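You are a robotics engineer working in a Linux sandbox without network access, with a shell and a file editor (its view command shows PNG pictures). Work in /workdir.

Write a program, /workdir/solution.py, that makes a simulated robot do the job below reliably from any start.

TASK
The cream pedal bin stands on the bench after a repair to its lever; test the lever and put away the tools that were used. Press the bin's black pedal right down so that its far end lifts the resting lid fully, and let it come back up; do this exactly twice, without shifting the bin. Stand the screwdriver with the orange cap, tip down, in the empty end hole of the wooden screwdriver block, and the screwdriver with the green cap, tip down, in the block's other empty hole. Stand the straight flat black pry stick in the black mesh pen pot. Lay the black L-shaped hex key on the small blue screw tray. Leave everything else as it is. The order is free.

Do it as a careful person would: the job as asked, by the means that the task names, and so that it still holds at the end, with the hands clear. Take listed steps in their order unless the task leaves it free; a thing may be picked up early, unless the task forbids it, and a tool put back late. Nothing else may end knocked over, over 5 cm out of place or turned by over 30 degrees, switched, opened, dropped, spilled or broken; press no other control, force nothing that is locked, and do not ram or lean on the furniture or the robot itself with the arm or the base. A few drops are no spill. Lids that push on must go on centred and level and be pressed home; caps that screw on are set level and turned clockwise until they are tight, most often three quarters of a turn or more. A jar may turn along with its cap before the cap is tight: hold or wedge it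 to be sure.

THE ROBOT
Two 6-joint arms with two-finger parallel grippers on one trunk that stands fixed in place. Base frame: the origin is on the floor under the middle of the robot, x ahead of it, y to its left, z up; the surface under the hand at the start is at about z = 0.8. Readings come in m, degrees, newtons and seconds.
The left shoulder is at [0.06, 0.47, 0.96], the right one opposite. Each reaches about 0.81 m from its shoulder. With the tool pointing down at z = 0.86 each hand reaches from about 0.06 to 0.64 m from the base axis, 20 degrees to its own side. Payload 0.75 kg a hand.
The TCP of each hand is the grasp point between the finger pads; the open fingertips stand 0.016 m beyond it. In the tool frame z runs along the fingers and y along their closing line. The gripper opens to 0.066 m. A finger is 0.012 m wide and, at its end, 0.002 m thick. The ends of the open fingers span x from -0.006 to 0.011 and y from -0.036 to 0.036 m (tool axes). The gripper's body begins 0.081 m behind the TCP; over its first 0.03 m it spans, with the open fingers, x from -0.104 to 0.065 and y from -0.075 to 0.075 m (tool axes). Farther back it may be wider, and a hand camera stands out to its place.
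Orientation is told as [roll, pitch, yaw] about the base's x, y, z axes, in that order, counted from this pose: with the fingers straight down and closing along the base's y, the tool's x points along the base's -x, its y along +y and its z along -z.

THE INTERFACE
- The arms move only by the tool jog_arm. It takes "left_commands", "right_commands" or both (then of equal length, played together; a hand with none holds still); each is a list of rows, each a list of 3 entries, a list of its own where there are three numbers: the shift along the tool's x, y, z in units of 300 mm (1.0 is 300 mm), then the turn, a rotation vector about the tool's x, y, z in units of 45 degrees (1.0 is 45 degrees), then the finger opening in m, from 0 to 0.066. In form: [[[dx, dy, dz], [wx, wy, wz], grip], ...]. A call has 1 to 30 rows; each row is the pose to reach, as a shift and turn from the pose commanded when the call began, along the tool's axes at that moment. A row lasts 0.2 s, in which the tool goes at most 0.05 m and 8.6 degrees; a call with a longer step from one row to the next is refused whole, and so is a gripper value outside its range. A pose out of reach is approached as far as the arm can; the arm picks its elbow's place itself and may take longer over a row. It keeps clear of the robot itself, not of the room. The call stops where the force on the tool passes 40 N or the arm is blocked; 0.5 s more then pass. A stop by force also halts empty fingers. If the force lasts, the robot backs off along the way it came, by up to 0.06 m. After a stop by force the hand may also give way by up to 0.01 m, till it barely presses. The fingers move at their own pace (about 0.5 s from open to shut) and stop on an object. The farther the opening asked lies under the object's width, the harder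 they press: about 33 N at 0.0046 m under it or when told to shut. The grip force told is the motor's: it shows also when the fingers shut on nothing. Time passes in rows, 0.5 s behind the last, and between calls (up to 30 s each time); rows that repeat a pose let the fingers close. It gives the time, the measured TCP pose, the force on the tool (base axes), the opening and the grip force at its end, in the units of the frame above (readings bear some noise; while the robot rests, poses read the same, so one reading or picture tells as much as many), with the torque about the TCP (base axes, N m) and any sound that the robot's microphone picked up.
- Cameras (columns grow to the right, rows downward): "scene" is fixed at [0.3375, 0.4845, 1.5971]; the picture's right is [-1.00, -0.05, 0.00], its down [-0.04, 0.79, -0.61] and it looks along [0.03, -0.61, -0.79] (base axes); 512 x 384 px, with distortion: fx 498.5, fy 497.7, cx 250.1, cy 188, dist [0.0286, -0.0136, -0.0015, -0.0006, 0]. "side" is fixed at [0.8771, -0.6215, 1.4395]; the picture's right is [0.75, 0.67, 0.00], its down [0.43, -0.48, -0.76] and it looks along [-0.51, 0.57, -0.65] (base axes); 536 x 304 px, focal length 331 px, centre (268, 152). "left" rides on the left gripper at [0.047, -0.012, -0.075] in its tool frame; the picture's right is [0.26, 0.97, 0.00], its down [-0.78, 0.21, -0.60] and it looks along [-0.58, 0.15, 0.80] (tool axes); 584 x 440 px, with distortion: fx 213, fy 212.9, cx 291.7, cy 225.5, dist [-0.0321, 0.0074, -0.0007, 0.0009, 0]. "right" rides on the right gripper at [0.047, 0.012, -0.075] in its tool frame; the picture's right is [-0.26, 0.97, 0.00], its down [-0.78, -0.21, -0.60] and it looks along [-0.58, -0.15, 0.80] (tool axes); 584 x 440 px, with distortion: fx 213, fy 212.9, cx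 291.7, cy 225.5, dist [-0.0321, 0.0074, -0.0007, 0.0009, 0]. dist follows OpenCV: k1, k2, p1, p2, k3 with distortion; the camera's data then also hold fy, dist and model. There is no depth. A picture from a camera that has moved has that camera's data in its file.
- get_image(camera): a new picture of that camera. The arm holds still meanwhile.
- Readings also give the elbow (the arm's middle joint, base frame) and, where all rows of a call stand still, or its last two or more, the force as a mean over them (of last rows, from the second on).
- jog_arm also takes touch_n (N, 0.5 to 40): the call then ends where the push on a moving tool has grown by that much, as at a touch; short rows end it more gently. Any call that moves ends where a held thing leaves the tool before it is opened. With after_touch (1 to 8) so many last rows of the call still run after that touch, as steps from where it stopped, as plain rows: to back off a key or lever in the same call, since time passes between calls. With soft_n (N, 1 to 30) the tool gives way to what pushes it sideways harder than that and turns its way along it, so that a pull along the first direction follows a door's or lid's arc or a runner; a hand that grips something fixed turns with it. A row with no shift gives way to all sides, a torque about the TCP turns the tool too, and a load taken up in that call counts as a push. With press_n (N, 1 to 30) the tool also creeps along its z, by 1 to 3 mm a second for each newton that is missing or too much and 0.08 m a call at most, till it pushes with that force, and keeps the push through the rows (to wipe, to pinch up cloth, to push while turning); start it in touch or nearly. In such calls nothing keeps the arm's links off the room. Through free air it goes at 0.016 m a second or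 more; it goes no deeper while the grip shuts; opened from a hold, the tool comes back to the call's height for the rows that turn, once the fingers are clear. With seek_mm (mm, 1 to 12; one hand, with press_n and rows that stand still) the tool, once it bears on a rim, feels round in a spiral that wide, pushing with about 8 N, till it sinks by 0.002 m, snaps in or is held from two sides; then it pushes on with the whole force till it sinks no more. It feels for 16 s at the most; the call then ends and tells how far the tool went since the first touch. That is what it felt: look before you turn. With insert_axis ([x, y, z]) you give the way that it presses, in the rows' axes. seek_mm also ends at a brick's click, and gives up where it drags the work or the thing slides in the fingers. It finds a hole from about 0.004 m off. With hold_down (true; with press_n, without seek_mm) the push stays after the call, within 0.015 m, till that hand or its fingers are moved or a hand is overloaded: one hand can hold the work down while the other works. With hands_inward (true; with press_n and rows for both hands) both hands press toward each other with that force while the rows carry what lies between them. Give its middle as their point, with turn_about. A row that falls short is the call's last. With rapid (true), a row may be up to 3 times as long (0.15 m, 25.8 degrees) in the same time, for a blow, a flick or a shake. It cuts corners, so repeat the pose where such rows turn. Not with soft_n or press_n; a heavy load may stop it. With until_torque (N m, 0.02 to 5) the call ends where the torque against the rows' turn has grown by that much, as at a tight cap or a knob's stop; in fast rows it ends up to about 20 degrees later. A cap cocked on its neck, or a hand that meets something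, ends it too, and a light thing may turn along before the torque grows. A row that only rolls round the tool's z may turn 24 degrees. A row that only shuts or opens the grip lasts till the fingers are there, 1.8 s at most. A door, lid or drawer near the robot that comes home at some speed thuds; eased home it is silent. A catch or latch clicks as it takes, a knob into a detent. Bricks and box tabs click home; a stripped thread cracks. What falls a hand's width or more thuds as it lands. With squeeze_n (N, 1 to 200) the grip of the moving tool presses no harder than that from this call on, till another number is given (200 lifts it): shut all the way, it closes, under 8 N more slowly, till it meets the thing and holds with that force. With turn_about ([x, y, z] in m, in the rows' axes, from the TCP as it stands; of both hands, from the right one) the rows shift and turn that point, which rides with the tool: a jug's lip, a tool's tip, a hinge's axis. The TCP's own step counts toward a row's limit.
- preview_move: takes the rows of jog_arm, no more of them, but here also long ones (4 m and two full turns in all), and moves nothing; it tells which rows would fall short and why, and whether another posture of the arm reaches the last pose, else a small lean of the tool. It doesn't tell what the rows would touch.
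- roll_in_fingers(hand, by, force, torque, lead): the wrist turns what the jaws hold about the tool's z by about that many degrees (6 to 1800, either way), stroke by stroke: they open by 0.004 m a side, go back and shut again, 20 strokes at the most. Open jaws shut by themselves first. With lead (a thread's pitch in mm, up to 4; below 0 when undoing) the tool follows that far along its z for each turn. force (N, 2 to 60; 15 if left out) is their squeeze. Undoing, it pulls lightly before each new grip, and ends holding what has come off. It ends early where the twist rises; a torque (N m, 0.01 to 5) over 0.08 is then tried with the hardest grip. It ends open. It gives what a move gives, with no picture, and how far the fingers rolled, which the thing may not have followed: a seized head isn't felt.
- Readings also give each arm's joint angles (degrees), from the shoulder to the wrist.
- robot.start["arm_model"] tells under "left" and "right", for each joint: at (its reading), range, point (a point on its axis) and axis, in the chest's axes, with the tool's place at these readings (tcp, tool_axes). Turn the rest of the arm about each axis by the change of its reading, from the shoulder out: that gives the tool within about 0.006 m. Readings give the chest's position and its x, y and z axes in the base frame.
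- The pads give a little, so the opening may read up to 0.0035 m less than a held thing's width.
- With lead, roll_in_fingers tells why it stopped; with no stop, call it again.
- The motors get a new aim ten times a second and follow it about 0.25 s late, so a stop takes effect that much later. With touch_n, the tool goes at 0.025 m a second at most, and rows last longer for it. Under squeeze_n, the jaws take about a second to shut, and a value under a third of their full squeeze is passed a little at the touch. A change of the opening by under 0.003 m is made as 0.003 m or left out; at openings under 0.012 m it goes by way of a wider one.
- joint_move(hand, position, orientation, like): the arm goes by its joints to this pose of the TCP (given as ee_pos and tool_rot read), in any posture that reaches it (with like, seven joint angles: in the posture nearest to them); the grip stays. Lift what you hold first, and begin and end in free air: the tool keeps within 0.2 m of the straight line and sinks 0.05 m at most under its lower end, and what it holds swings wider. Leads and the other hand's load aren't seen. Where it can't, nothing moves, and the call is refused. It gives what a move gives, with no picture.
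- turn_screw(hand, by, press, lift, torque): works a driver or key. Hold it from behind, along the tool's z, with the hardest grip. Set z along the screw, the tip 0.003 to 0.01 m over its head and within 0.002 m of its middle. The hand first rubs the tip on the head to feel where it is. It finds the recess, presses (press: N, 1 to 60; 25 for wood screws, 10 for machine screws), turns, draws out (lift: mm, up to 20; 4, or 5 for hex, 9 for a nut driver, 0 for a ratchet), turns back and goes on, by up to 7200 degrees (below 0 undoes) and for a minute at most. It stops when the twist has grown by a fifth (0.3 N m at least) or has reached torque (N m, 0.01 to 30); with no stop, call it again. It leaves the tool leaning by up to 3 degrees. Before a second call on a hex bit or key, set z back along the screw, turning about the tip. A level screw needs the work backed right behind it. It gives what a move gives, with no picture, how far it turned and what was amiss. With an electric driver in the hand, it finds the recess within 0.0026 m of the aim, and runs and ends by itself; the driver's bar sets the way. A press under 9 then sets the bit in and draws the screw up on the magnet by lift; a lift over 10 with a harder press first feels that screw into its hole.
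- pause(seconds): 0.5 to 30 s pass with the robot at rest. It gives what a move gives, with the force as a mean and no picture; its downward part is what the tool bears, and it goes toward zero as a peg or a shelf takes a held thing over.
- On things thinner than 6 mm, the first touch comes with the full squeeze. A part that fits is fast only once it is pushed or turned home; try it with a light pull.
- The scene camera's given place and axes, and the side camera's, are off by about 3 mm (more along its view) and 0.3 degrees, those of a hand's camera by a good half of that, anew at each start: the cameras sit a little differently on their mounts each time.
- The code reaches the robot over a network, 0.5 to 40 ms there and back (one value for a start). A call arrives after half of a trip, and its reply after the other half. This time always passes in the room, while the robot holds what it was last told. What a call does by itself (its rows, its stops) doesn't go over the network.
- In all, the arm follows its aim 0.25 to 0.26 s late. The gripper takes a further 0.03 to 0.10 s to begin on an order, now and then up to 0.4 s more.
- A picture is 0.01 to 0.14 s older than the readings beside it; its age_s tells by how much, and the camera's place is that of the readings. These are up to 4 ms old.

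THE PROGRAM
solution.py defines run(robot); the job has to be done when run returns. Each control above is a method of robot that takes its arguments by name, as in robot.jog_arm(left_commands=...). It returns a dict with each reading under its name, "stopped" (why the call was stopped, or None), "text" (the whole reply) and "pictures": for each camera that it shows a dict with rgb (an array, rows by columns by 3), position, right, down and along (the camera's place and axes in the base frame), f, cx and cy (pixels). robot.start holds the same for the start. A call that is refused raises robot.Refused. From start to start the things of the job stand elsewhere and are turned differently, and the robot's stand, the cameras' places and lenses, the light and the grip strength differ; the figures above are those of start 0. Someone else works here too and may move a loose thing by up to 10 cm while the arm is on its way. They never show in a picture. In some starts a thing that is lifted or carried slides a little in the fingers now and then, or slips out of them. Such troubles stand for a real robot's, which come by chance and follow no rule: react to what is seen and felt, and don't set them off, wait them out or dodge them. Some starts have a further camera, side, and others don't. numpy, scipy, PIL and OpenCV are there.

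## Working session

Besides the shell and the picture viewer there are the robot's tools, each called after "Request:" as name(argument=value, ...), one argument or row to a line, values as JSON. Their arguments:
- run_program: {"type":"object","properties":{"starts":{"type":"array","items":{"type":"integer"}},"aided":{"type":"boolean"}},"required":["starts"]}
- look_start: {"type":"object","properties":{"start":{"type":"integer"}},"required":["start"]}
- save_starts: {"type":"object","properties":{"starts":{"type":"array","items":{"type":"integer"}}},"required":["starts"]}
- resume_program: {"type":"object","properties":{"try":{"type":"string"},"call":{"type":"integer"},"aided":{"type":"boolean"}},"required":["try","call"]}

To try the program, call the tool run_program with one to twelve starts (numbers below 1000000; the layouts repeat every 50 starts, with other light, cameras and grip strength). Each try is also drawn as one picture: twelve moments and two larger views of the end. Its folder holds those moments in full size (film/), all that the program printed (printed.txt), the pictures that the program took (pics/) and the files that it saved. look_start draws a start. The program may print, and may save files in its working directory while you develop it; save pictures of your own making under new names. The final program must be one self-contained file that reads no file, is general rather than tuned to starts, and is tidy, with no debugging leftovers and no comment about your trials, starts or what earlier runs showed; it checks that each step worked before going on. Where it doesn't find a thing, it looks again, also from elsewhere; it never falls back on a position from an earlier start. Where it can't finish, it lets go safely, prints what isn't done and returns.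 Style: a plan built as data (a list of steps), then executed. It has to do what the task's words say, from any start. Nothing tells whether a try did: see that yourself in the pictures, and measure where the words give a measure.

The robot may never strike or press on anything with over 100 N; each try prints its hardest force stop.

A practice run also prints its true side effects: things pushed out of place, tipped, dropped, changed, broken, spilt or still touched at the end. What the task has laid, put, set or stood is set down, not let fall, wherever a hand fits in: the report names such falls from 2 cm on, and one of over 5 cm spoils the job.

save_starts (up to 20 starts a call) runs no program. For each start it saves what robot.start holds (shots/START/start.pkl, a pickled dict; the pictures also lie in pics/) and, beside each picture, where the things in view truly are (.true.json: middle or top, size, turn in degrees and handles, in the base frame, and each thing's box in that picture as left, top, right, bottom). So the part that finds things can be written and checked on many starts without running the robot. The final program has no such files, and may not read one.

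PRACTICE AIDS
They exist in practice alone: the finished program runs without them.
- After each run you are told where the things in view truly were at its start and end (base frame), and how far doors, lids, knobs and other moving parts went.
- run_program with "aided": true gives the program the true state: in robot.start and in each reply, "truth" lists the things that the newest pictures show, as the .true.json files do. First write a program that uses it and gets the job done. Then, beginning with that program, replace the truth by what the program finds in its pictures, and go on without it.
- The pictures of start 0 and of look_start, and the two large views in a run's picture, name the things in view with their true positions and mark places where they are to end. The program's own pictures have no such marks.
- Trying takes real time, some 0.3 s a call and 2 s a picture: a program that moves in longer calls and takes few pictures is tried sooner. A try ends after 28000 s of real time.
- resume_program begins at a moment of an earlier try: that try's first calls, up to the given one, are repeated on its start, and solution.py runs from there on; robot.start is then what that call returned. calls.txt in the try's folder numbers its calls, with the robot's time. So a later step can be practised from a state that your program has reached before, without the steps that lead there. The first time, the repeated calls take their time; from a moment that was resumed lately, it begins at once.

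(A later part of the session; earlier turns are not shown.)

```bash
cd /workdir; ls -la . dev dev/src runs; cat dev/build.sh; cat dev/src/a_geometry.py
```

```text
.:
total 32
drwxr-xr-x  7 agent agent 4096 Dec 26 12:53 .
drwxr-xr-x 22 root  root  4096 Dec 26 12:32 ..
drwxr-xr-x  4 agent agent 4096 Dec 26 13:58 dev
drwxr-xr-x  2 agent agent 4096 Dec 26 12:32 pics
drwxr-xr-x  6 agent agent 4096 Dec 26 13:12 runs
drwxr-xr-x 60 agent agent 4096 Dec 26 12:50 shots
-rw-r--r--  1 agent agent 1797 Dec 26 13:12 solution.py
drwxr-xr-x  3 agent agent 4096 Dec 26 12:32 start0

dev:
total 4048
drwxr-xr-x 4 agent agent    4096 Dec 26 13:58 .
drwxr-xr-x 7 agent agent    4096 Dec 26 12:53 ..
drwxr-xr-x 2 agent agent    4096 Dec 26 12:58 __pycache__
-rw-r--r-- 1 agent agent    1328 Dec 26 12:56 an0.py
-rw-r--r-- 1 agent agent    1823 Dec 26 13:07 an1.py
-rw-r--r-- 1 agent agent    3010 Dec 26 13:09 an2.py
-rwxr-xr-x 1 agent agent     112 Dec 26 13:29 build.sh
-rw-r--r-- 1 agent agent    2460 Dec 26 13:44 dbg.py
-rw-r--r-- 1 agent agent    1522 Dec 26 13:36 det.py
-rw-r--r-- 1 agent agent    1038 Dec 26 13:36 det2.py
-rw-r--r-- 1 agent agent    1061 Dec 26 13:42 det3.py
-rw-r--r-- 1 agent agent    1182 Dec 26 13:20 fing.py
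-rw-r--r-- 1 agent agent    5681 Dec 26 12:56 fit0.py
-rw-r--r-- 1 agent agent    1013 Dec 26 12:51 fitbox.py
-rw-r--r-- 1 agent agent     459 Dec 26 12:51 geo.py
-rw-r--r-- 1 agent agent    1662 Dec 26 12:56 kin.py
-rw-r--r-- 1 agent agent     850 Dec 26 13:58 lag.py
-rw-r--r-- 1 agent agent     528 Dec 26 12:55 mont.py
-rw-r--r-- 1 agent agent    1370 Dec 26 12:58 probe2.py
-rw-r--r-- 1 agent agent    1817 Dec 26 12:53 probe_head.py
-rw-r--r-- 1 agent agent    1750 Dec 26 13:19 rect.py
-rw-r--r-- 1 agent agent    1407 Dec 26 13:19 rect2.py
-rw-r--r-- 1 agent agent    1395 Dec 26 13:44 rep.py
-rw-r--r-- 1 agent agent    2112 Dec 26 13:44 rep2.py
-rw-r--r-- 1 agent agent    2691 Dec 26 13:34 rep3.py
-rw-r--r-- 1 agent agent    2122 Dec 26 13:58 rep4.py
-rw-r--r-- 1 agent agent 2521266 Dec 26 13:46 s0.png
-rw-r--r-- 1 agent agent 1459571 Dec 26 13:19 s1.png
-rw-r--r-- 1 agent agent     501 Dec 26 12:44 sheet.py
-rw-r--r-- 1 agent agent   35241 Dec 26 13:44 sol.py
drwxr-xr-x 2 agent agent    4096 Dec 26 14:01 src
-rw-r--r-- 1 agent agent     323 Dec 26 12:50 truth.py

dev/src:
total 68
drwxr-xr-x 2 agent agent  4096 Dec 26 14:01 .
drwxr-xr-x 4 agent agent  4096 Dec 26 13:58 ..
-rw-r--r-- 1 agent agent  6041 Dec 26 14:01 a_geometry.py
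-rw-r--r-- 1 agent agent  8597 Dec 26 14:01 b_shapes.py
-rw-r--r-- 1 agent agent 21789 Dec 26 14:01 c_world.py
-rw-r--r-- 1 agent agent 12783 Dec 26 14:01 d_motion.py

runs:
total 24
drwxr-xr-x 6 agent agent 4096 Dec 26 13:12 .
drwxr-xr-x 7 agent agent 4096 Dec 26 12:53 ..
drwxr-xr-x 4 agent agent 4096 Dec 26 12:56 004_start0
drwxr-xr-x 4 agent agent 4096 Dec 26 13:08 005_start0
drwxr-xr-x 4 agent agent 4096 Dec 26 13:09 005_start100
drwxr-xr-x 4 agent agent 4096 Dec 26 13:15 006_start0
#!/bin/bash
cd /workdir/dev/src; cat a_*.py b_*.py c_*.py $(ls d_*.py e_*.py 2>/dev/null) > /workdir/dev/sol.py
"""Test the lever of a pedal bin and put away the tools that were used.

The job is the list PLAN at the end of this file.  Every picture is matched against the
outlines of the things on the bench; one Kalman filter keeps their poses together with the
errors of the joint readings and of the camera mounts.  Moves are planned against that
estimate and closed on the joint readings.  Lengths are in metres, angles in radians.
"""
import itertools
from dataclasses import dataclass, field

import cv2
import numpy as np
from scipy.sparse.csgraph import dijkstra
from scipy.spatial.transform import Rotation

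DEG = np.pi / 180
X, Y, Z = np.eye(3)
SIDES = ("left", "right")
BENCH = 0.8                                  # height of the bench top
WORK_AREA = ((0.15, -0.65), (0.80, 0.65))    # corners of the part of it that is searched


class Trouble(Exception):
    """A step did not work as planned."""


# ---------------------------------------------------------------- poses (4 x 4 matrices)

def unit(v):
    return v / np.maximum(np.linalg.norm(v, axis=-1, keepdims=True), 1e-12)


def shift(*offset):
    pose = np.eye(4)
    pose[:3, 3] = np.hstack(offset)
    return pose


def turn(vector):
    pose = np.eye(4)
    pose[:3, :3] = cv2.Rodrigues(np.asarray(vector, float))[0]
    return pose


def aimed(place, along, x_hint):
    """The pose at a place whose z lies along a direction and whose x is nearest to a hint."""
    pose = shift(place)
    z = unit(np.asarray(along, float))
    y = unit(np.cross(z, x_hint))
    pose[:3, :3] = np.column_stack([np.cross(y, z), y, z])
    return pose


def inverse(pose):
    return np.linalg.inv(pose)


def carry(pose, points):
    return np.asarray(points) @ pose[:3, :3].T + pose[:3, 3]


def rotation_vector(pose):
    return Rotation.from_matrix(pose[:3, :3]).as_rotvec()


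def heading(azimuth, elevation=0.0):
    return np.array([np.cos(azimuth) * np.cos(elevation),
                     np.sin(azimuth) * np.cos(elevation), np.sin(elevation)])


def line(start, end, count):
    return np.linspace(np.array(start, float), np.array(end, float), count)


def circle(radius, height, count=8):
    return np.array([radius * heading(2 * np.pi * k / count) + height * Z for k in range(count)])


# ---------------------------------------------------------------- the robot's build

SHOULDER = {"left": np.array([0.06, 0.47, 0.96]), "right": np.array([0.06, -0.47, 0.96])}
UPPER_ARM, UPPER_ARM_KINK = np.hypot(0.3, 0.05955), np.arctan2(0.05955, 0.3)
FOREARM, HAND = 0.3, 0.1997
JOINT_LOW = np.array([-120, -95, 25, -160, 15, -162]) * DEG     # the wrist always stays bent
JOINT_HIGH = np.array([120, 62, 165, 160, 118, 162]) * DEG
OPEN = 0.066
FINGERTIP = np.array([0.004, 0.0, 0.0155])                      # in the tool frame
# Convex pieces of one finger: x, distance outside the opening, z in the tool frame.
FINGER = (np.array([[0.009, 0, 0.016], [-0.001, 0, 0.016], [0.009, 0.002, 0.016],
                    [-0.001, 0.002, 0.016], [0.022, 0.005, -0.042], [0.022, 0.023, -0.042],
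                    [-0.027, 0.006, -0.054], [-0.027, 0.024, -0.054]]),
          np.array([[x, y, z] for y in (0.005, 0.025) for x, z in
                    ((0.024, -0.040), (0.029, -0.047), (0.027, -0.056), (0.019, -0.085),
                     (-0.02, -0.09), (-0.027, -0.054))]))
# Balls (x, y, z, radius) that cover one finger, and the rest of the hand.
FINGER_BALLS = np.array(
    [[x, 0.001 + 0.17 * back, 0.0135 - back, 0.0025 + 0.16 * back]
     for back in (0, 0.005, 0.012, 0.021, 0.032, 0.046, 0.062, 0.08)
     for x in np.linspace(0.001 - 0.3 * min(back, 0.06), 0.007 + 0.2 * min(back, 0.06), 3)])
HAND_BALLS = np.array(
    [[x, y, -0.096, 0.021] for x in (-0.012, 0.01) for y in np.linspace(-0.06, 0.06, 6)]
    + [[0.05, 0.0, -0.079, 0.024], [-0.05, 0, -0.125, 0.022], [-0.08, 0, -0.12, 0.034],
       [0, 0, -0.125, 0.036], [0, 0, -0.16, 0.036], [0, 0, -0.2, 0.038]])


def chain(side, q):
    """The tool's pose for joint angles q, and a point on each joint's axis, and the axes."""
    waist = turn(Z * q[0])
    forearm = waist @ turn(Y * (q[1] + q[2]))
    rolled = forearm @ turn(Z * q[3])
    tool = rolled @ turn(Y * q[4]) @ turn(Z * q[5])
    elbow = SHOULDER[side] + UPPER_ARM * heading(q[0], np.pi / 2 - q[1] - UPPER_ARM_KINK)
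    wrist = elbow + FOREARM * forearm[:3, 2]
    tool[:3, 3] = wrist + HAND * tool[:3, 2]
    points = np.array([SHOULDER[side], SHOULDER[side], elbow, wrist, wrist, wrist])
    axes = np.array([Z, waist[:3, 1], waist[:3, 1], forearm[:3, 2], rolled[:3, 1], tool[:3, 2]])
    return tool, points, axes


def joints_for(side, tool):
    """The joint angles for a tool pose, with the elbow up; they may lie beyond the limits."""
    wrist = carry(tool, -HAND * Z) - SHOULDER[side]
    far = np.linalg.norm(wrist)
    waist, lean = np.arctan2(wrist[1], wrist[0]), np.arccos(wrist[2] / far)
    upper, lower = (np.arccos(np.clip((a * a + far * far - b * b) / (2 * a * far), -1, 1))
                    for a, b in ((UPPER_ARM, FOREARM), (FOREARM, UPPER_ARM)))
    rest = inverse(turn(Z * waist) @ turn(Y * (lean + lower))) @ tool
    return np.array([waist, lean - upper - UPPER_ARM_KINK, upper + lower + UPPER_ARM_KINK,
                     np.arctan2(rest[1, 2], rest[0, 2]), np.arccos(np.clip(rest[2, 2], -1, 1)),
                     np.arctan2(rest[2, 1], -rest[2, 0])])


def joint_room(q):
    """How far the joints are from their nearest limit; below zero beyond it."""
    return min((q - JOINT_LOW).min(), (JOINT_HIGH - q).min())


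def arm_balls(side, q, opening):
    """Balls that cover an arm in a posture: first the fingers, then the hand, then the links."""
    tool, points, _ = chain(side, q)
    finger = FINGER_BALLS + [0, opening / 2, 0, 0]
    hand = np.vstack([finger, finger * [1, -1, 1, 1], HAND_BALLS])
    hand[:, :3] = carry(tool, hand[:, :3])
    links = np.vstack([line(points[3], points[2], 8)[1:], line(points[2], points[1], 6)[1:-1]])
    return np.vstack([hand, np.column_stack([links, np.full(len(links), 0.048)])])
```

```bash
cd /workdir; cat dev/src/b_shapes.py
```

```text
# ---------------------------------------------------------------- what the things look like

# Measures of red, green and blue that are about 1 on a thing and about 0 on the white bench.
TINTS = {
    "black": lambda r, g, b: 1.35 - 1.5 * np.maximum(np.maximum(r, g), b),
    "pale": lambda r, g, b: r + g - 1.1,
    "hole": lambda r, g, b: 2.2 - 2.5 * r - g,
    "blue": lambda r, g, b: 3 * (b - r),
    "wood": lambda r, g, b: 2.6 * (r - b),
    "cream": lambda r, g, b: 6 * r + 3 * g - 9 * b,
    "yellow": lambda r, g, b: r + g - 2 * b,
    "green": lambda r, g, b: 4 * (g - np.maximum(r, b)),
    "orange": lambda r, g, b: 2.5 * (r - g),
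}


class Part:
    """A convex prism with rounded corners; each level is a height and an inset of the walls."""

    def __init__(self, tint, length, width, levels, rounding=None, at=np.eye(4), solid=True):
        self.tint, self.at, self.solid = tint, at, solid
        self.rounding = width / 2 if rounding is None else rounding
        self.core = np.array([length, width]) / 2 - self.rounding
        levels = [level if isinstance(level, tuple) else (level, 0.0) for level in levels]
        self.bottom, self.top = levels[0][0], levels[-1][0]
        rays = circle(1, 0, 48 if self.rounding > 0.02 else 16) @ turn(Z * 0.01)[:3, :3]
        corners = np.sign(rays) * [*self.core, 0]
        self.corners = carry(at, np.vstack([corners + rays * (self.rounding - inset) + height * Z
                                            for height, inset in levels]))

    def balls(self):
        """Balls that cover a slim part."""
        count = int((self.top - self.bottom) / 0.01) + 2
        radius = self.rounding + self.core.max()
        axis = line((self.bottom + radius) * Z, (self.top - radius) * Z, count)
        return np.column_stack([carry(self.at, axis), np.full(count, radius)])

    def distance(self, points):
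        """Signed distance from points that are given in the prism's own frame."""
        beyond = np.maximum(np.abs(points[..., :2]) - self.core, 0)
        across = np.hypot(beyond[..., 0], beyond[..., 1]) - self.rounding
        along = np.maximum(self.bottom - points[..., 2], points[..., 2] - self.top)
        inside = np.minimum(np.maximum(across, along), 0)
        return np.hypot(np.maximum(across, 0), np.maximum(along, 0)) + inside


@dataclass
class Shape:
    """A thing's parts, and how it is searched for.

    Each probe names a tint, points that show it and points beside them that don't.  The first
    probe holds however the thing is turned.
    """
    parts: list
    probes: list
    rests: tuple = (shift(0, 0, BENCH),)     # the ways it lies on the bench
    detail: float = 0.004                    # the coarsest pixel in which it can be told
    turns: int = 72                          # headings tried in a search
    likeness: float = 0.72                   # the least score of its probes that counts
    slack: float = 0.0004                    # how far its true outline may be from the parts'


def spot(tint, radius, height=0.0):
    return tint, height * Z, circle(radius, height)


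def stripe(tint, start, end, count, beside):
    points = line(start, end, count)
    return tint, np.vstack([points, points]), np.vstack([points + beside, points - beside])


def ends(tint, inside, outside):
    return tint, np.array(inside, float), np.array(outside, float)


ALONG_X = turn(Y * np.pi / 2)                # lays a prism's axis along x
DRIVER_TIP = np.array([0.128, 0, 0])         # from the middle of the cap
STICK_END = np.array([0.071, 0, 0])
HOLES = [np.array([x, 0, 0.042]) for x in (-0.054, -0.018, 0.018, 0.054)]   # the empty end first
HOLE_DEPTH = 0.037
POT_RADIUS, POT_HEIGHT, POT_FLOOR = 0.04, 0.098, 0.004
TRAY_FLOOR = 0.003
PEDAL_TOP, PEDAL_TRAVEL = 0.044, 0.026
BIN_AXIS = shift(0.149, 0, 0)                # from the middle of the pedal


def driver_shape(cap):
    cap_levels = [(-0.007, 0.0024), -0.004, 0.003, (0.0064, 0.0012)]
    handle_levels = [(0.0064, 0.0014), 0.016, 0.070, (0.0785, 0.0024), (0.0795, 0.0036)]
    return Shape(
        [Part(cap, 0.014, 0.014, cap_levels, at=ALONG_X),
         Part("black", 0.014, 0.014, handle_levels, at=ALONG_X),
         Part(None, 0.006, 0.006, [0.0795, DRIVER_TIP[0]], at=ALONG_X)],
        [spot(cap, 0.017), stripe("black", 0.06 * X, 0.07 * X, 2, 0.014 * Y),
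         stripe("black", 0.02 * X, 0.05 * X, 4, 0.014 * Y), ends("black", [0.07 * X], [0.1 * X])],
        rests=(shift(0, 0, BENCH + 0.007),), detail=0.003)


SHAPES = {
    "screw tray": Shape(
        [Part("blue", 0.1404, 0.1004, [0, 0.009], 0.006)],
        [spot("blue", 0.105, 0.005),
         ends("blue", [(x, y * 0.04, 0.005) for x in (-0.055, 0, 0.055) for y in (-1, 1)],
              [(x, y * 0.061, 0.005) for x in (-0.055, 0, 0.055) for y in (-1, 1)]),
         ends("blue", [(x * 0.058, y, 0.005) for y in (-0.035, 0, 0.035) for x in (-1, 1)],
              [(x * 0.083, y, 0.005) for y in (-0.035, 0, 0.035) for x in (-1, 1)])],
        detail=0.007, turns=36),
    "block": Shape(
        [Part("wood", 0.1444, 0.0524, [0, 0.042], 0.002)]
        + [Part("hole", 0.0088, 0.0088, [0.0002], 0.0002, shift(hole), False) for hole in HOLES[:2]],
        [spot("wood", 0.12, 0.03),
         ends("wood", [(x, y * 0.018, 0.042) for x in (-0.06, -0.03, 0, 0.06) for y in (-1, 1)],
              [(x, y * 0.075, 0.021) for x in (-0.06, -0.03, 0, 0.06) for y in (-1, 1)]),
         stripe("hole", HOLES[0], HOLES[1], 2, 0.013 * Y),
         ends("black", [hole + z * Z for hole in HOLES[2:] for z in (0.03, 0.05, 0.07)],
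              [(-0.036, 0, 0.042)])],
        detail=0.003, slack=0.0006),
    "blue driver": driver_shape("blue"),
    "yellow driver": driver_shape("yellow"),
    "orange driver": driver_shape("orange"),
    "green driver": driver_shape("green"),
    "pen pot": Shape(
        [Part("black", 0.0804, 0.0804, [0, 0.007], solid=False),
         Part("black", 0.081, 0.081, [0.0915, POT_HEIGHT], solid=False),
         Part(None, 0.08, 0.08, [0, POT_HEIGHT])],
        [spot("black", 0.075),
         ends("black", circle(0.028, 0.003, 12), circle(0.052, 0.003, 12)),
         ends("black", circle(0.039, 0.095, 16), circle(0.052, 0.095, 16))],
        turns=1, likeness=0.6, slack=0.001),
    "bin": Shape(
        [Part("black", 0.048, 0.094, [0.034, 0.042, (PEDAL_TOP, 0.001)], 0.011),
         Part("black", 0.246, 0.246, [0, 0.025], at=BIN_AXIS),
         Part("pale", 0.244, 0.244, [0.026, 0.337], at=BIN_AXIS),
         Part(None, 0.25, 0.25, [0.337, 0.38], at=BIN_AXIS),
         Part(None, 0.03, 0.075, [0.345, 0.36], 0.002, shift(0.024, 0, 0))],
        [spot("black", 0.07, PEDAL_TOP),
         ends("cream", carry(BIN_AXIS, [0.12 * heading(a) + z * Z for a in (2.7, np.pi, 3.6)
                                        for z in (0.09, 0.14)]), [PEDAL_TOP * Z]),
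         ends("black", [(x, y, PEDAL_TOP) for x in (-0.016, 0.016) for y in (-0.036, 0, 0.036)],
              [(0.024, 0, 0.1)]),
         ends("black", [(-0.012, y, 0.04) for y in (-0.036, 0.036, -0.03, 0.03)],
              [(-0.025, -0.062, 0.04), (-0.025, 0.062, 0.04), (-0.045, -0.03, 0.04),
               (-0.045, 0.03, 0.04)])],
        detail=0.005, slack=0.0015),
    "pry stick": Shape(
        [Part("black", 0.0042, 0.0068, [(-0.069, 0.001), -0.06, 0.06, (0.069, 0.001)], 0.0012,
              ALONG_X)],
        [spot("black", 0.012), stripe("black", -0.06 * X, -0.045 * X, 3, 0.008 * Y),
         stripe("black", 0.045 * X, 0.06 * X, 3, 0.008 * Y),
         stripe("black", -0.035 * X, 0.035 * X, 7, 0.008 * Y),
         ends("black", [-0.058 * X, 0.058 * X], [-0.079 * X, 0.079 * X])],
        rests=(shift(0, 0, BENCH + 0.002),), detail=0.0027, turns=120, slack=0.0012),
    "hex key": Shape(
        [Part("black", 0.0058, 0.0058, [-0.0475, 0.04], at=ALONG_X),
         Part("black", 0.0058, 0.0058, [0.005, 0.0332], at=aimed(0.0447 * X, Y, X))],
        [spot("black", 0.011), stripe("black", -0.04 * X, -0.03 * X, 2, 0.008 * Y),
         stripe("black", -0.02 * X, 0.03 * X, 5, 0.008 * Y),
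         stripe("black", (0.0447, 0.012, 0), (0.0447, 0.027, 0), 3, 0.008 * X),
         ends("black", [-0.04 * X, 0.036 * X], [-0.058 * X, 0.056 * X])],
        rests=(shift(0, 0, BENCH + 0.0025), shift(0, 0, BENCH + 0.0025) @ turn(X * np.pi)),
        detail=0.0027, turns=90),
}
STANDING = {"blue driver": 2, "yellow driver": 3}       # the holes that are taken


def stood_in(hole):
    """The pose, in the block's frame, of a screwdriver that stands in a hole."""
    return shift(HOLES[hole] - HOLE_DEPTH * Z) @ ALONG_X @ shift(-DRIVER_TIP)
```

```bash
cd /workdir; cat dev/src/c_world.py
```

```text
# ---------------------------------------------------------------- the estimate of the world

EDGE_BIAS = 0.3      # pixels by which blur moves an edge into the darker thing


def spread(tilt, spin, across, up):
    """Standard deviations of a pose's turn and shift, with z as the upright."""
    return np.array([tilt * DEG, tilt * DEG, spin * DEG, across, across, up])


STOOD = spread(1, 0.1, 0.002, 0.0005)     # how a screwdriver stands in its hole


class Belief:
    """Mean and covariance of all the small corrections that the pictures tell."""

    def __init__(self):
        self.mean, self.cov = np.zeros(0), np.zeros((0, 0))

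    def add(self, deviations):
        count = len(deviations)
        columns = np.arange(count) + len(self.mean)
        self.mean, self.cov = np.pad(self.mean, (0, count)), np.pad(self.cov, (0, count))
        self.fade(columns, 0.0, deviations)
        return columns

    def fade(self, columns, kept, deviations):
        """Keep only a share of what is known about some corrections."""
        self.mean[columns] *= kept
        self.cov[columns] *= kept
        self.cov[:, columns] *= kept
        self.cov[columns, columns] += (1 - kept ** 2) * np.square(deviations)


class Body:
    """A thing or a camera: its pose is estimated in a parent's frame or in the base frame."""

    def __init__(self, belief, name, shape=None):
        self.belief, self.name, self.shape = belief, name, shape
        self.columns = belief.add(np.zeros(6))
        self.parent = self.base = None
        self.likeness = 0.0      # how well its probes fitted where it was found

    def put(self, base, deviations, parent=None):
        self.parent, self.base = parent, base
        self.belief.fade(self.columns, 0.0, deviations)

    def local_pose(self):
        correction = self.belief.mean[self.columns]
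        pose = turn(correction[:3]) @ self.base
        pose[:3, 3] = self.base[:3, 3] + correction[3:]
        return pose

    def pose(self):
        return self.parent.pose() @ self.local_pose() if self.parent else self.local_pose()

    def twists(self):
        """The body's turn and shift (about the base's origin) for each correction."""
        twists = self.parent.twists() if self.parent else np.zeros((6, len(self.belief.mean)))
        axes = self.parent.pose()[:3, :3] if self.parent else np.eye(3)
        twists[:3, self.columns[:3]] = twists[3:, self.columns[3:]] = axes
        twists[3:, self.columns[:3]] = np.cross(self.pose()[:3, 3], axes.T).T
        return twists

    def distance(self, points, without=None):
        pose = self.pose()
        return np.min([part.distance(carry(inverse(pose @ part.at), points))
                       for part in self.shape.parts if part.solid and part is not without]
                      + [np.ones(np.shape(points)[:-1])], axis=0)


class Hand:
    """An arm's readings and their errors: of its stand, and of its joints, lasting or not."""
    STAND = np.full(3, 0.007)
    LASTING = np.array([1.5, 1.5, 1.5, 2.5, 2.5, 2.5]) * DEG
    CHANGING = np.array([0.05, 0.08, 0.08, 0.15, 0.15, 0.15]) * DEG

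    def __init__(self, belief, side):
        self.belief, self.side = belief, side
        self.stand, self.lasting, self.changing = map(
            belief.add, (self.STAND, self.LASTING, self.CHANGING))
        self.read = self.opening = None

    def note(self, reply):
        tool = shift(reply[self.side + "_ee_pos"])
        rolled = Rotation.from_euler("xyz", reply[self.side + "_tool_rot"], degrees=True)
        tool[:3, :3] = rolled.as_matrix() @ np.diag([-1, 1, -1])
        read = joints_for(self.side, tool)
        if self.read is not None:
            moved = np.abs(read - self.read).max()
            self.belief.fade(self.changing, np.exp(-moved / 0.8), self.CHANGING)
        self.read, self.opening = read, reply[self.side + "_gripper_width"]

    def error(self):
        return self.belief.mean[self.lasting] + self.belief.mean[self.changing]

    def pose(self, read=None):
        """Where the tool truly is at given readings, or at the present ones."""
        joints = (self.read if read is None else read) + self.error()
        return shift(self.belief.mean[self.stand]) @ chain(self.side, joints)[0]

    def posture(self, tool):
        """The readings at which the tool truly has a pose."""
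        return joints_for(self.side, shift(-self.belief.mean[self.stand]) @ tool) - self.error()

    def twists(self):
        _, points, axes = chain(self.side, self.read + self.error())
        twists = np.zeros((6, len(self.belief.mean)))
        twists[3:, self.stand] = np.eye(3)
        twists[:, self.lasting] = np.vstack([axes.T, np.cross(points, axes).T])
        twists[:, self.changing] = twists[:, self.lasting]
        return twists

    def balls(self, read=None, opening=None):
        joints = (self.read if read is None else read) + self.error()
        balls = arm_balls(self.side, joints, self.opening if opening is None else opening)
        return balls + [*self.belief.mean[self.stand], 0]


def ball_distance(points, balls):
    squares = (np.square(points).sum(-1)[..., None] + np.square(balls[:, :3]).sum(1)
               - 2 * points @ balls[:, :3].T)
    return (np.sqrt(np.maximum(squares, 0)) - balls[:, 3]).min(-1)


def camera_pose(picture):
    return aimed(picture["position"], picture["along"], picture["right"])


class View:
    """A picture without lens distortion, scaled so that the bench is white."""

    def __init__(self, picture, camera):
        self.camera = camera
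        self.focal = np.array([picture["f"], picture.get("fy", picture["f"])])
        self.centre = np.array([picture["cx"], picture["cy"]]) - 0.5
        rgb = picture["rgb"].astype(np.float32)
        light = rgb.mean(2)
        low, high = np.percentile(light, (80, 97))
        rgb /= np.median(rgb[(light >= low) & (light <= high)], 0)
        lens = np.column_stack([np.vstack([np.diag(self.focal), [0, 0]]), [*self.centre, 1]])
        maps = cv2.initUndistortRectifyMap(lens, np.array(picture.get("dist", [0] * 5), float),
                                           None, lens, light.shape[::-1], cv2.CV_32FC1)
        rgb = cv2.GaussianBlur(cv2.remap(rgb, *maps, cv2.INTER_CUBIC), (0, 0), 0.55)
        self.tints = {name: tint(*cv2.split(rgb)) for name, tint in TINTS.items()}
        free = cv2.remap(np.ones(light.shape, np.float32), *maps, cv2.INTER_NEAREST)
        free = cv2.erode(free, np.ones((7, 7)), borderValue=0)
        if camera.parent:
            self.mask_fingers(free, camera.parent.opening)
        self.free = free

    def mask_fingers(self, free, opening):
        for piece, mirror in itertools.product(FINGER, (1, -1)):
            corners = carry(self.camera.parent.pose(), (piece + opening / 2 * Y) * [1, mirror, 1])
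            hull = cv2.convexHull(self.project(corners)[0].astype(np.int32))
            cv2.fillConvexPoly(free, hull, 0)
            cv2.polylines(free, [hull], True, 0, 13)
        free[-30:] = 0

    def project(self, points, pose=None):
        """Pixels and depths of points, for the camera as it stands or at another pose."""
        seen = carry(inverse(self.camera.pose() if pose is None else pose), points)
        depth = np.maximum(seen[..., 2], 0.002)
        return seen[..., :2] / depth[..., None] * self.focal + self.centre, depth

    def slopes(self, points):
        """How the pixels of points move with a turn and shift of the points."""
        pixels, depth = self.project(points)
        axes = self.camera.pose()[:3, :3].T
        moves = (self.focal[:, None] * axes[:2] - (pixels - self.centre)[..., None] * axes[2])
        moves /= depth[:, None, None]
        return np.concatenate([np.cross(points[:, None], moves), moves], -1)

    @staticmethod
    def lookup(image, pixels):
        flat = np.clip(pixels.reshape(-1, 2), -9, 9999).astype(np.float32)
        padded = np.pad(flat, ((0, 1024 - len(flat) % 1024), (0, 0))).reshape(-1, 1024, 2)
        values = cv2.remap(image, padded, None, cv2.INTER_LINEAR)
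        return values.ravel()[:len(flat)].reshape(pixels.shape[:-1])

    def shows(self, pixels):
        return self.lookup(self.free, pixels) > 0.5

    def pixel_size(self, points):
        """About how much one pixel covers at these points."""
        return self.project(points)[1] / self.focal[0]

    def probe(self, probe, places, turns, rest):
        """How well a probe fits at places and turns on the bench, both as complex numbers."""
        tint, *sides = probe
        pixels = []
        for side in np.broadcast_arrays(*sides):
            side = carry(rest, side)
            flat = places[:, None] + turns[:, None] * (side[:, 0] + 1j * side[:, 1])
            points = np.stack(np.broadcast_arrays(flat.real, flat.imag, side[:, 2]), -1)
            pixels.append(self.project(points)[0])
        inside, outside = (self.lookup(self.tints[tint], side) for side in pixels)
        undecided = ~self.shows(pixels[0]) | ~self.shows(pixels[1])
        if tint == "black":
            undecided |= np.minimum(inside, outside) > 0.6
        return np.where(undecided, 0.3, np.clip((inside - outside) / 0.6, 0, 1)).mean(1)

    def outline(self, corners):
        """Points on the outline of a convex solid, and their outward normals in the picture."""
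        pixels, depth = self.project(corners)
        pixels, corners = pixels[depth > 0.01], corners[depth > 0.01]
        if len(corners) < 8:
            return np.zeros((0, 3)), np.zeros((0, 2))
        start = cv2.convexHull(pixels.astype(np.float32), returnPoints=False).ravel()
        end = np.roll(start, -1)
        edges = pixels[end] - pixels[start]
        lengths, along = np.linalg.norm(edges, axis=1), unit(edges)
        bends = np.arccos(np.clip((along * np.roll(along, 1, 0)).sum(1), -1, 1))
        shares = lengths / lengths.sum() + 0.02 * (bends + np.roll(bends, -1))
        count = int(np.clip(lengths.sum() / 4, 10, 60))
        places = np.interp((np.arange(count) + 0.5) / count * shares.sum(),
                           np.r_[0, np.cumsum(shares)], np.arange(len(start) + 1))
        edge, part = places.astype(int), places[:, None] % 1
        points = corners[start[edge]] * (1 - part) + corners[end[edge]] * part
        return points, along[edge][:, ::-1] * [1, -1]


@dataclass
class Outline:
    """The points of a thing's outline that a view should show."""
    points: np.ndarray       # in the thing's frame
    normals: np.ndarray
    tints: np.ndarray
    shares: np.ndarray       # of their parts' outlines
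    visible: float           # the share of the whole outline that they make up

    def values(self, view, pixels):
        """Each point's own tint at the pixels that are given for it."""
        values = np.zeros(pixels.shape[:-1])
        for tint in set(self.tints):
            values[self.tints == tint] = view.lookup(view.tints[tint], pixels[self.tints == tint])
        return values

    def edges(self, view, pixels, span):
        """How far out from each pixel the best edge lies, whether there is one, and whether
        none can show because the background has the same tint."""
        steps = np.arange(-span - 1.5, span + 1.6, 0.5)
        profile = self.values(view, pixels[:, None] + steps[:, None] * self.normals[:, None])
        drop, steps = profile[:, :-4] - profile[:, 4:], steps[2:-2]
        before, at, after = drop[:, :-2], drop[:, 1:-1], drop[:, 2:]
        peaks = np.where((at >= before) & (at > after), at, 0)
        best = np.argmax(peaks * (1 - 0.5 * np.square(steps[1:-1] / span)), 1)
        before, at, after, peak = (a[np.arange(len(best)), best] for a in (before, at, after, peaks))
        fine = 0.25 * (before - after) / np.minimum(before - 2 * at + after, -1e-6)
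        found = (peak > 0.15) & view.shows(pixels)
        merged = (profile[:, 2:-2].min(1) > 0.55) | ~view.shows(pixels)
        return steps[best + 1] + np.clip(fine, -0.5, 0.5) + EDGE_BIAS, found, merged & ~found


class World:
    """The hands, the cameras and the things, as far as the pictures have shown them."""

    def __init__(self):
        self.belief = Belief()
        self.hands = {side: Hand(self.belief, side) for side in SIDES}
        self.things = {name: Body(self.belief, name, shape) for name, shape in SHAPES.items()}
        self.cameras, self.first_views = {}, {}
        self.random = np.random.default_rng(0)

    def note(self, reply):
        for hand in self.hands.values():
            hand.note(reply)

    def known(self):
        return [thing for thing in self.things.values() if thing.base is not None]

    def view(self, name, picture):
        hand, base = self.hands.get(name), camera_pose(picture)
        if hand:
            base = inverse(chain(name, hand.read)[0]) @ base
        if name not in self.cameras:
            self.cameras[name] = Body(self.belief, name)
            mount = spread(0.2, 0.2, 0.002, 0.002) if hand else spread(0.35, 0.35, 0.005, 0.005)
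            self.cameras[name].put(base, mount, hand)
        self.cameras[name].base = base
        view = View(picture, self.cameras[name])
        self.first_views.setdefault(name, view)
        return view

    def hidden(self, points, eye, thing, part, looker):
        """Which points on a part of a thing something hides from an eye on the looker's hand."""
        steps = np.minimum(np.r_[0:0.04:0.003, 0.04:0.16:0.007, 0.16:0.7:0.02],
                           np.linalg.norm(points - eye, axis=1)[:, None] - 0.02)
        rays = points[:, None] + steps[..., None] * unit(eye - points)[:, None]
        blocked = thing.distance(rays, part) < (-0.0004 if part else -1)
        for other in self.known():
            if other is not thing and other is not thing.parent:
                blocked |= other.distance(rays) < 0.001 + 0.015 * steps
        for hand in self.hands.values():
            if hand is not looker:
                blocked |= ball_distance(rays, hand.balls()) < 0.002 + 0.015 * steps
        return blocked.any(1)

    def outline(self, view, thing):
        pose, eye, pieces, total = thing.pose(), view.camera.pose()[:3, 3], [], 0
        for part in thing.shape.parts:
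            if part.tint:
                points, normals = view.outline(carry(pose, part.corners))
                count, keep = len(points), view.shows(view.project(points)[0])
                if keep.any():
                    keep[keep] = ~self.hidden(points[keep], eye, thing, part, view.camera.parent)
                total += max(count, 10)
                pieces.append((carry(inverse(pose), points[keep]), normals[keep],
                               np.full(keep.sum(), part.tint), np.full(keep.sum(), 1 / max(count, 1))))
        columns = [np.concatenate(column) for column in zip(*pieces)]
        return Outline(*columns, len(columns[0]) / total)

    def lay_over(self, view, thing, outline):
        """Move the estimate, within its uncertainty, so that the outline lies on the picture."""
        points = carry(thing.pose(), outline.points)
        twists = thing.twists() - view.camera.twists()
        sizes, axes = np.linalg.eigh(twists @ self.belief.cov @ twists.T)
        sizes = np.sqrt(np.maximum(sizes, 1e-14))
        pixels, moves = view.project(points)[0], view.slopes(points) @ (axes * sizes)
        doubt = np.sqrt(np.square(moves).sum((1, 2)).mean())
        best, reach, count = np.zeros(6), 1.3, int(min(100 * doubt ** 2, 8000))
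        normals = outline.normals[:, None]
        while reach * doubt > 1.5:
            tries = np.vstack([best, best + reach * self.random.normal(size=(count, 6))])
            moved = pixels[:, None] + (moves @ tries.T).transpose(0, 2, 1)
            contrast = (outline.values(view, moved - 1.3 * normals)
                        - outline.values(view, moved + (1.5 + 0.1 * reach * doubt) * normals))
            scores = (np.clip(contrast, -0.3, 0.6) * view.shows(moved)).mean(0)
            best = tries[np.argmax(scores - 0.004 * np.square(tries).sum(1))]
            reach, count = reach / 3, min(count, 600)
        self.belief.mean += self.belief.cov @ twists.T @ axes @ (best / sizes)

    def match(self, view, thing, least_visible=0.12, overlaid=False):
        """Fit a thing to a view, and keep the fit if the edges agree and the thing can be there.

        Gives whether it was kept, and the share of the thing's outline that could be judged.
        """
        belief, prior = self.belief, self.belief.mean.copy()
        outline = self.outline(view, thing)
        visible = outline.visible
        if visible >= least_visible and not overlaid:
            self.lay_over(view, thing, outline)
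        for span, anew in ((5, True), (4, False), (3, False), (2.5, True), (2, False), (2, False)):
            if anew and outline.visible >= least_visible:
                outline = self.outline(view, thing)
            if outline.visible < least_visible:
                belief.mean = prior
                return False, visible
            points = carry(thing.pose(), outline.points)
            offsets, found, merged = outline.edges(view, view.project(points)[0], span)
            slopes = np.einsum("ni,nij->nj", outline.normals, view.slopes(points))
            twists = thing.twists() - view.camera.twists()
            noise = np.hypot(0.35, thing.shape.slack / view.pixel_size(points))
            weights = found * 8 * outline.shares / noise ** 2
            weights /= np.square(1 + np.square(offsets / (0.4 * span + noise)))
            sureness = slopes.T @ (weights[:, None] * slopes)
            doubt = twists @ belief.cov @ twists.T
            gain = np.linalg.inv(np.eye(6) + sureness @ doubt)
            pull = gain @ slopes.T @ (weights * (offsets + slopes @ twists @ (belief.mean - prior)))
            belief.mean = prior + belief.cov @ twists.T @ pull
        visible = outline.visible * np.mean(~merged)
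        agreeing = np.sum(found & (np.abs(offsets) < 0.7 + noise)) / max(np.sum(~merged), 1)
        self.debug = (outline, offsets, found, pull @ doubt @ pull, view.pixel_size(points), agreeing)  # DEBUG
        if visible < least_visible or agreeing < 0.7 or pull @ doubt @ pull > 25:
            belief.mean = prior
            return False, visible
        belief.cov -= belief.cov @ twists.T @ gain @ sureness @ twists @ belief.cov
        belief.cov = (belief.cov + belief.cov.T) / 2
        return True, visible

    def candidates(self, view, thing):
        """The few poses on the bench at which a thing's probes fit a view best, with scores."""
        shape = thing.shape
        step = 0.0025 if shape.detail <= 0.003 else 0.004
        grid = np.mgrid[tuple(slice(*ends, step) for ends in zip(*WORK_AREA))].reshape(2, -1).T
        points = np.column_stack([grid, np.full(len(grid), BENCH)])
        points = points[(view.pixel_size(points) < shape.detail)
                        & view.shows(view.project(points)[0])]
        places = points[:, 0] + 1j * points[:, 1]
        scores = view.probe(shape.probes[0], places, np.ones(len(places)), shape.rests[0])
        best = np.argsort(-scores)[:min(4000, np.sum(scores > 0.35))]
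        for other in self.known():
            if other is not thing:
                best = best[other.distance(points[best] + 0.003 * Z) > 0.002]
        rated = []
        for rest in shape.rests:
            at = np.repeat(places[best], shape.turns)
            turns = np.tile(np.exp(2j * np.pi * np.arange(shape.turns) / shape.turns), len(best))
            total = np.zeros(len(at))
            for probe in shape.probes[1:]:
                scores = view.probe(probe, at, turns, rest)
                total += scores / (len(shape.probes) - 1)
                at, turns, total = at[scores > 0.25], turns[scores > 0.25], total[scores > 0.25]
            rated += [(total[k], shift(at[k].real, at[k].imag, 0) @ turn(Z * np.angle(turns[k])) @ rest)
                      for k in np.argsort(-total)[:100] if total[k] > shape.likeness]
        chosen = []
        for score, pose in sorted(rated, key=lambda pair: -pair[0]):
            if all(np.abs((pose - other) * [1, 1, 1, 15]).max() > 0.3 for _, other in chosen):
                chosen.append((score, pose))
        return chosen[:3]

    def search(self, view, thing):
        """Look for a thing anywhere on the bench, where it fits better than it has so far."""
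        before = self.belief.mean.copy(), self.belief.cov.copy(), thing.parent, thing.base
        for score, pose in self.candidates(view, thing):
            if score > thing.likeness:
                thing.put(pose, spread(0.2, 15, 0.05, 0.0003))
                if self.match(view, thing, 0.4, overlaid=True)[0]:
                    thing.likeness = score
                    return True
        self.belief.mean, self.belief.cov, thing.parent, thing.base = before
        return False

    def see(self, view):
        """Use a view for all things; gives the names of those that it shows."""
        shown = set()
        for thing in self.known():
            found, visible = self.match(view, thing)
            self.debug_log(view, thing, visible, found)  # DEBUG
            if found:
                shown.add(thing.name)
            elif visible > 0.5 and view.pixel_size(thing.pose()[:3, 3]) < thing.shape.detail:
                thing.likeness = 0.0
        for name, thing in self.things.items():
            if name in STANDING and thing.base is None and "block" in shown:
                thing.put(stood_in(STANDING[name]), STOOD, self.things["block"])
            elif name not in STANDING and not thing.parent and thing.likeness < 0.85:
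                if self.search(view, thing):
                    shown.add(name)
                self.debug_log(view, thing, None, name in shown)  # DEBUG
        return shown
```

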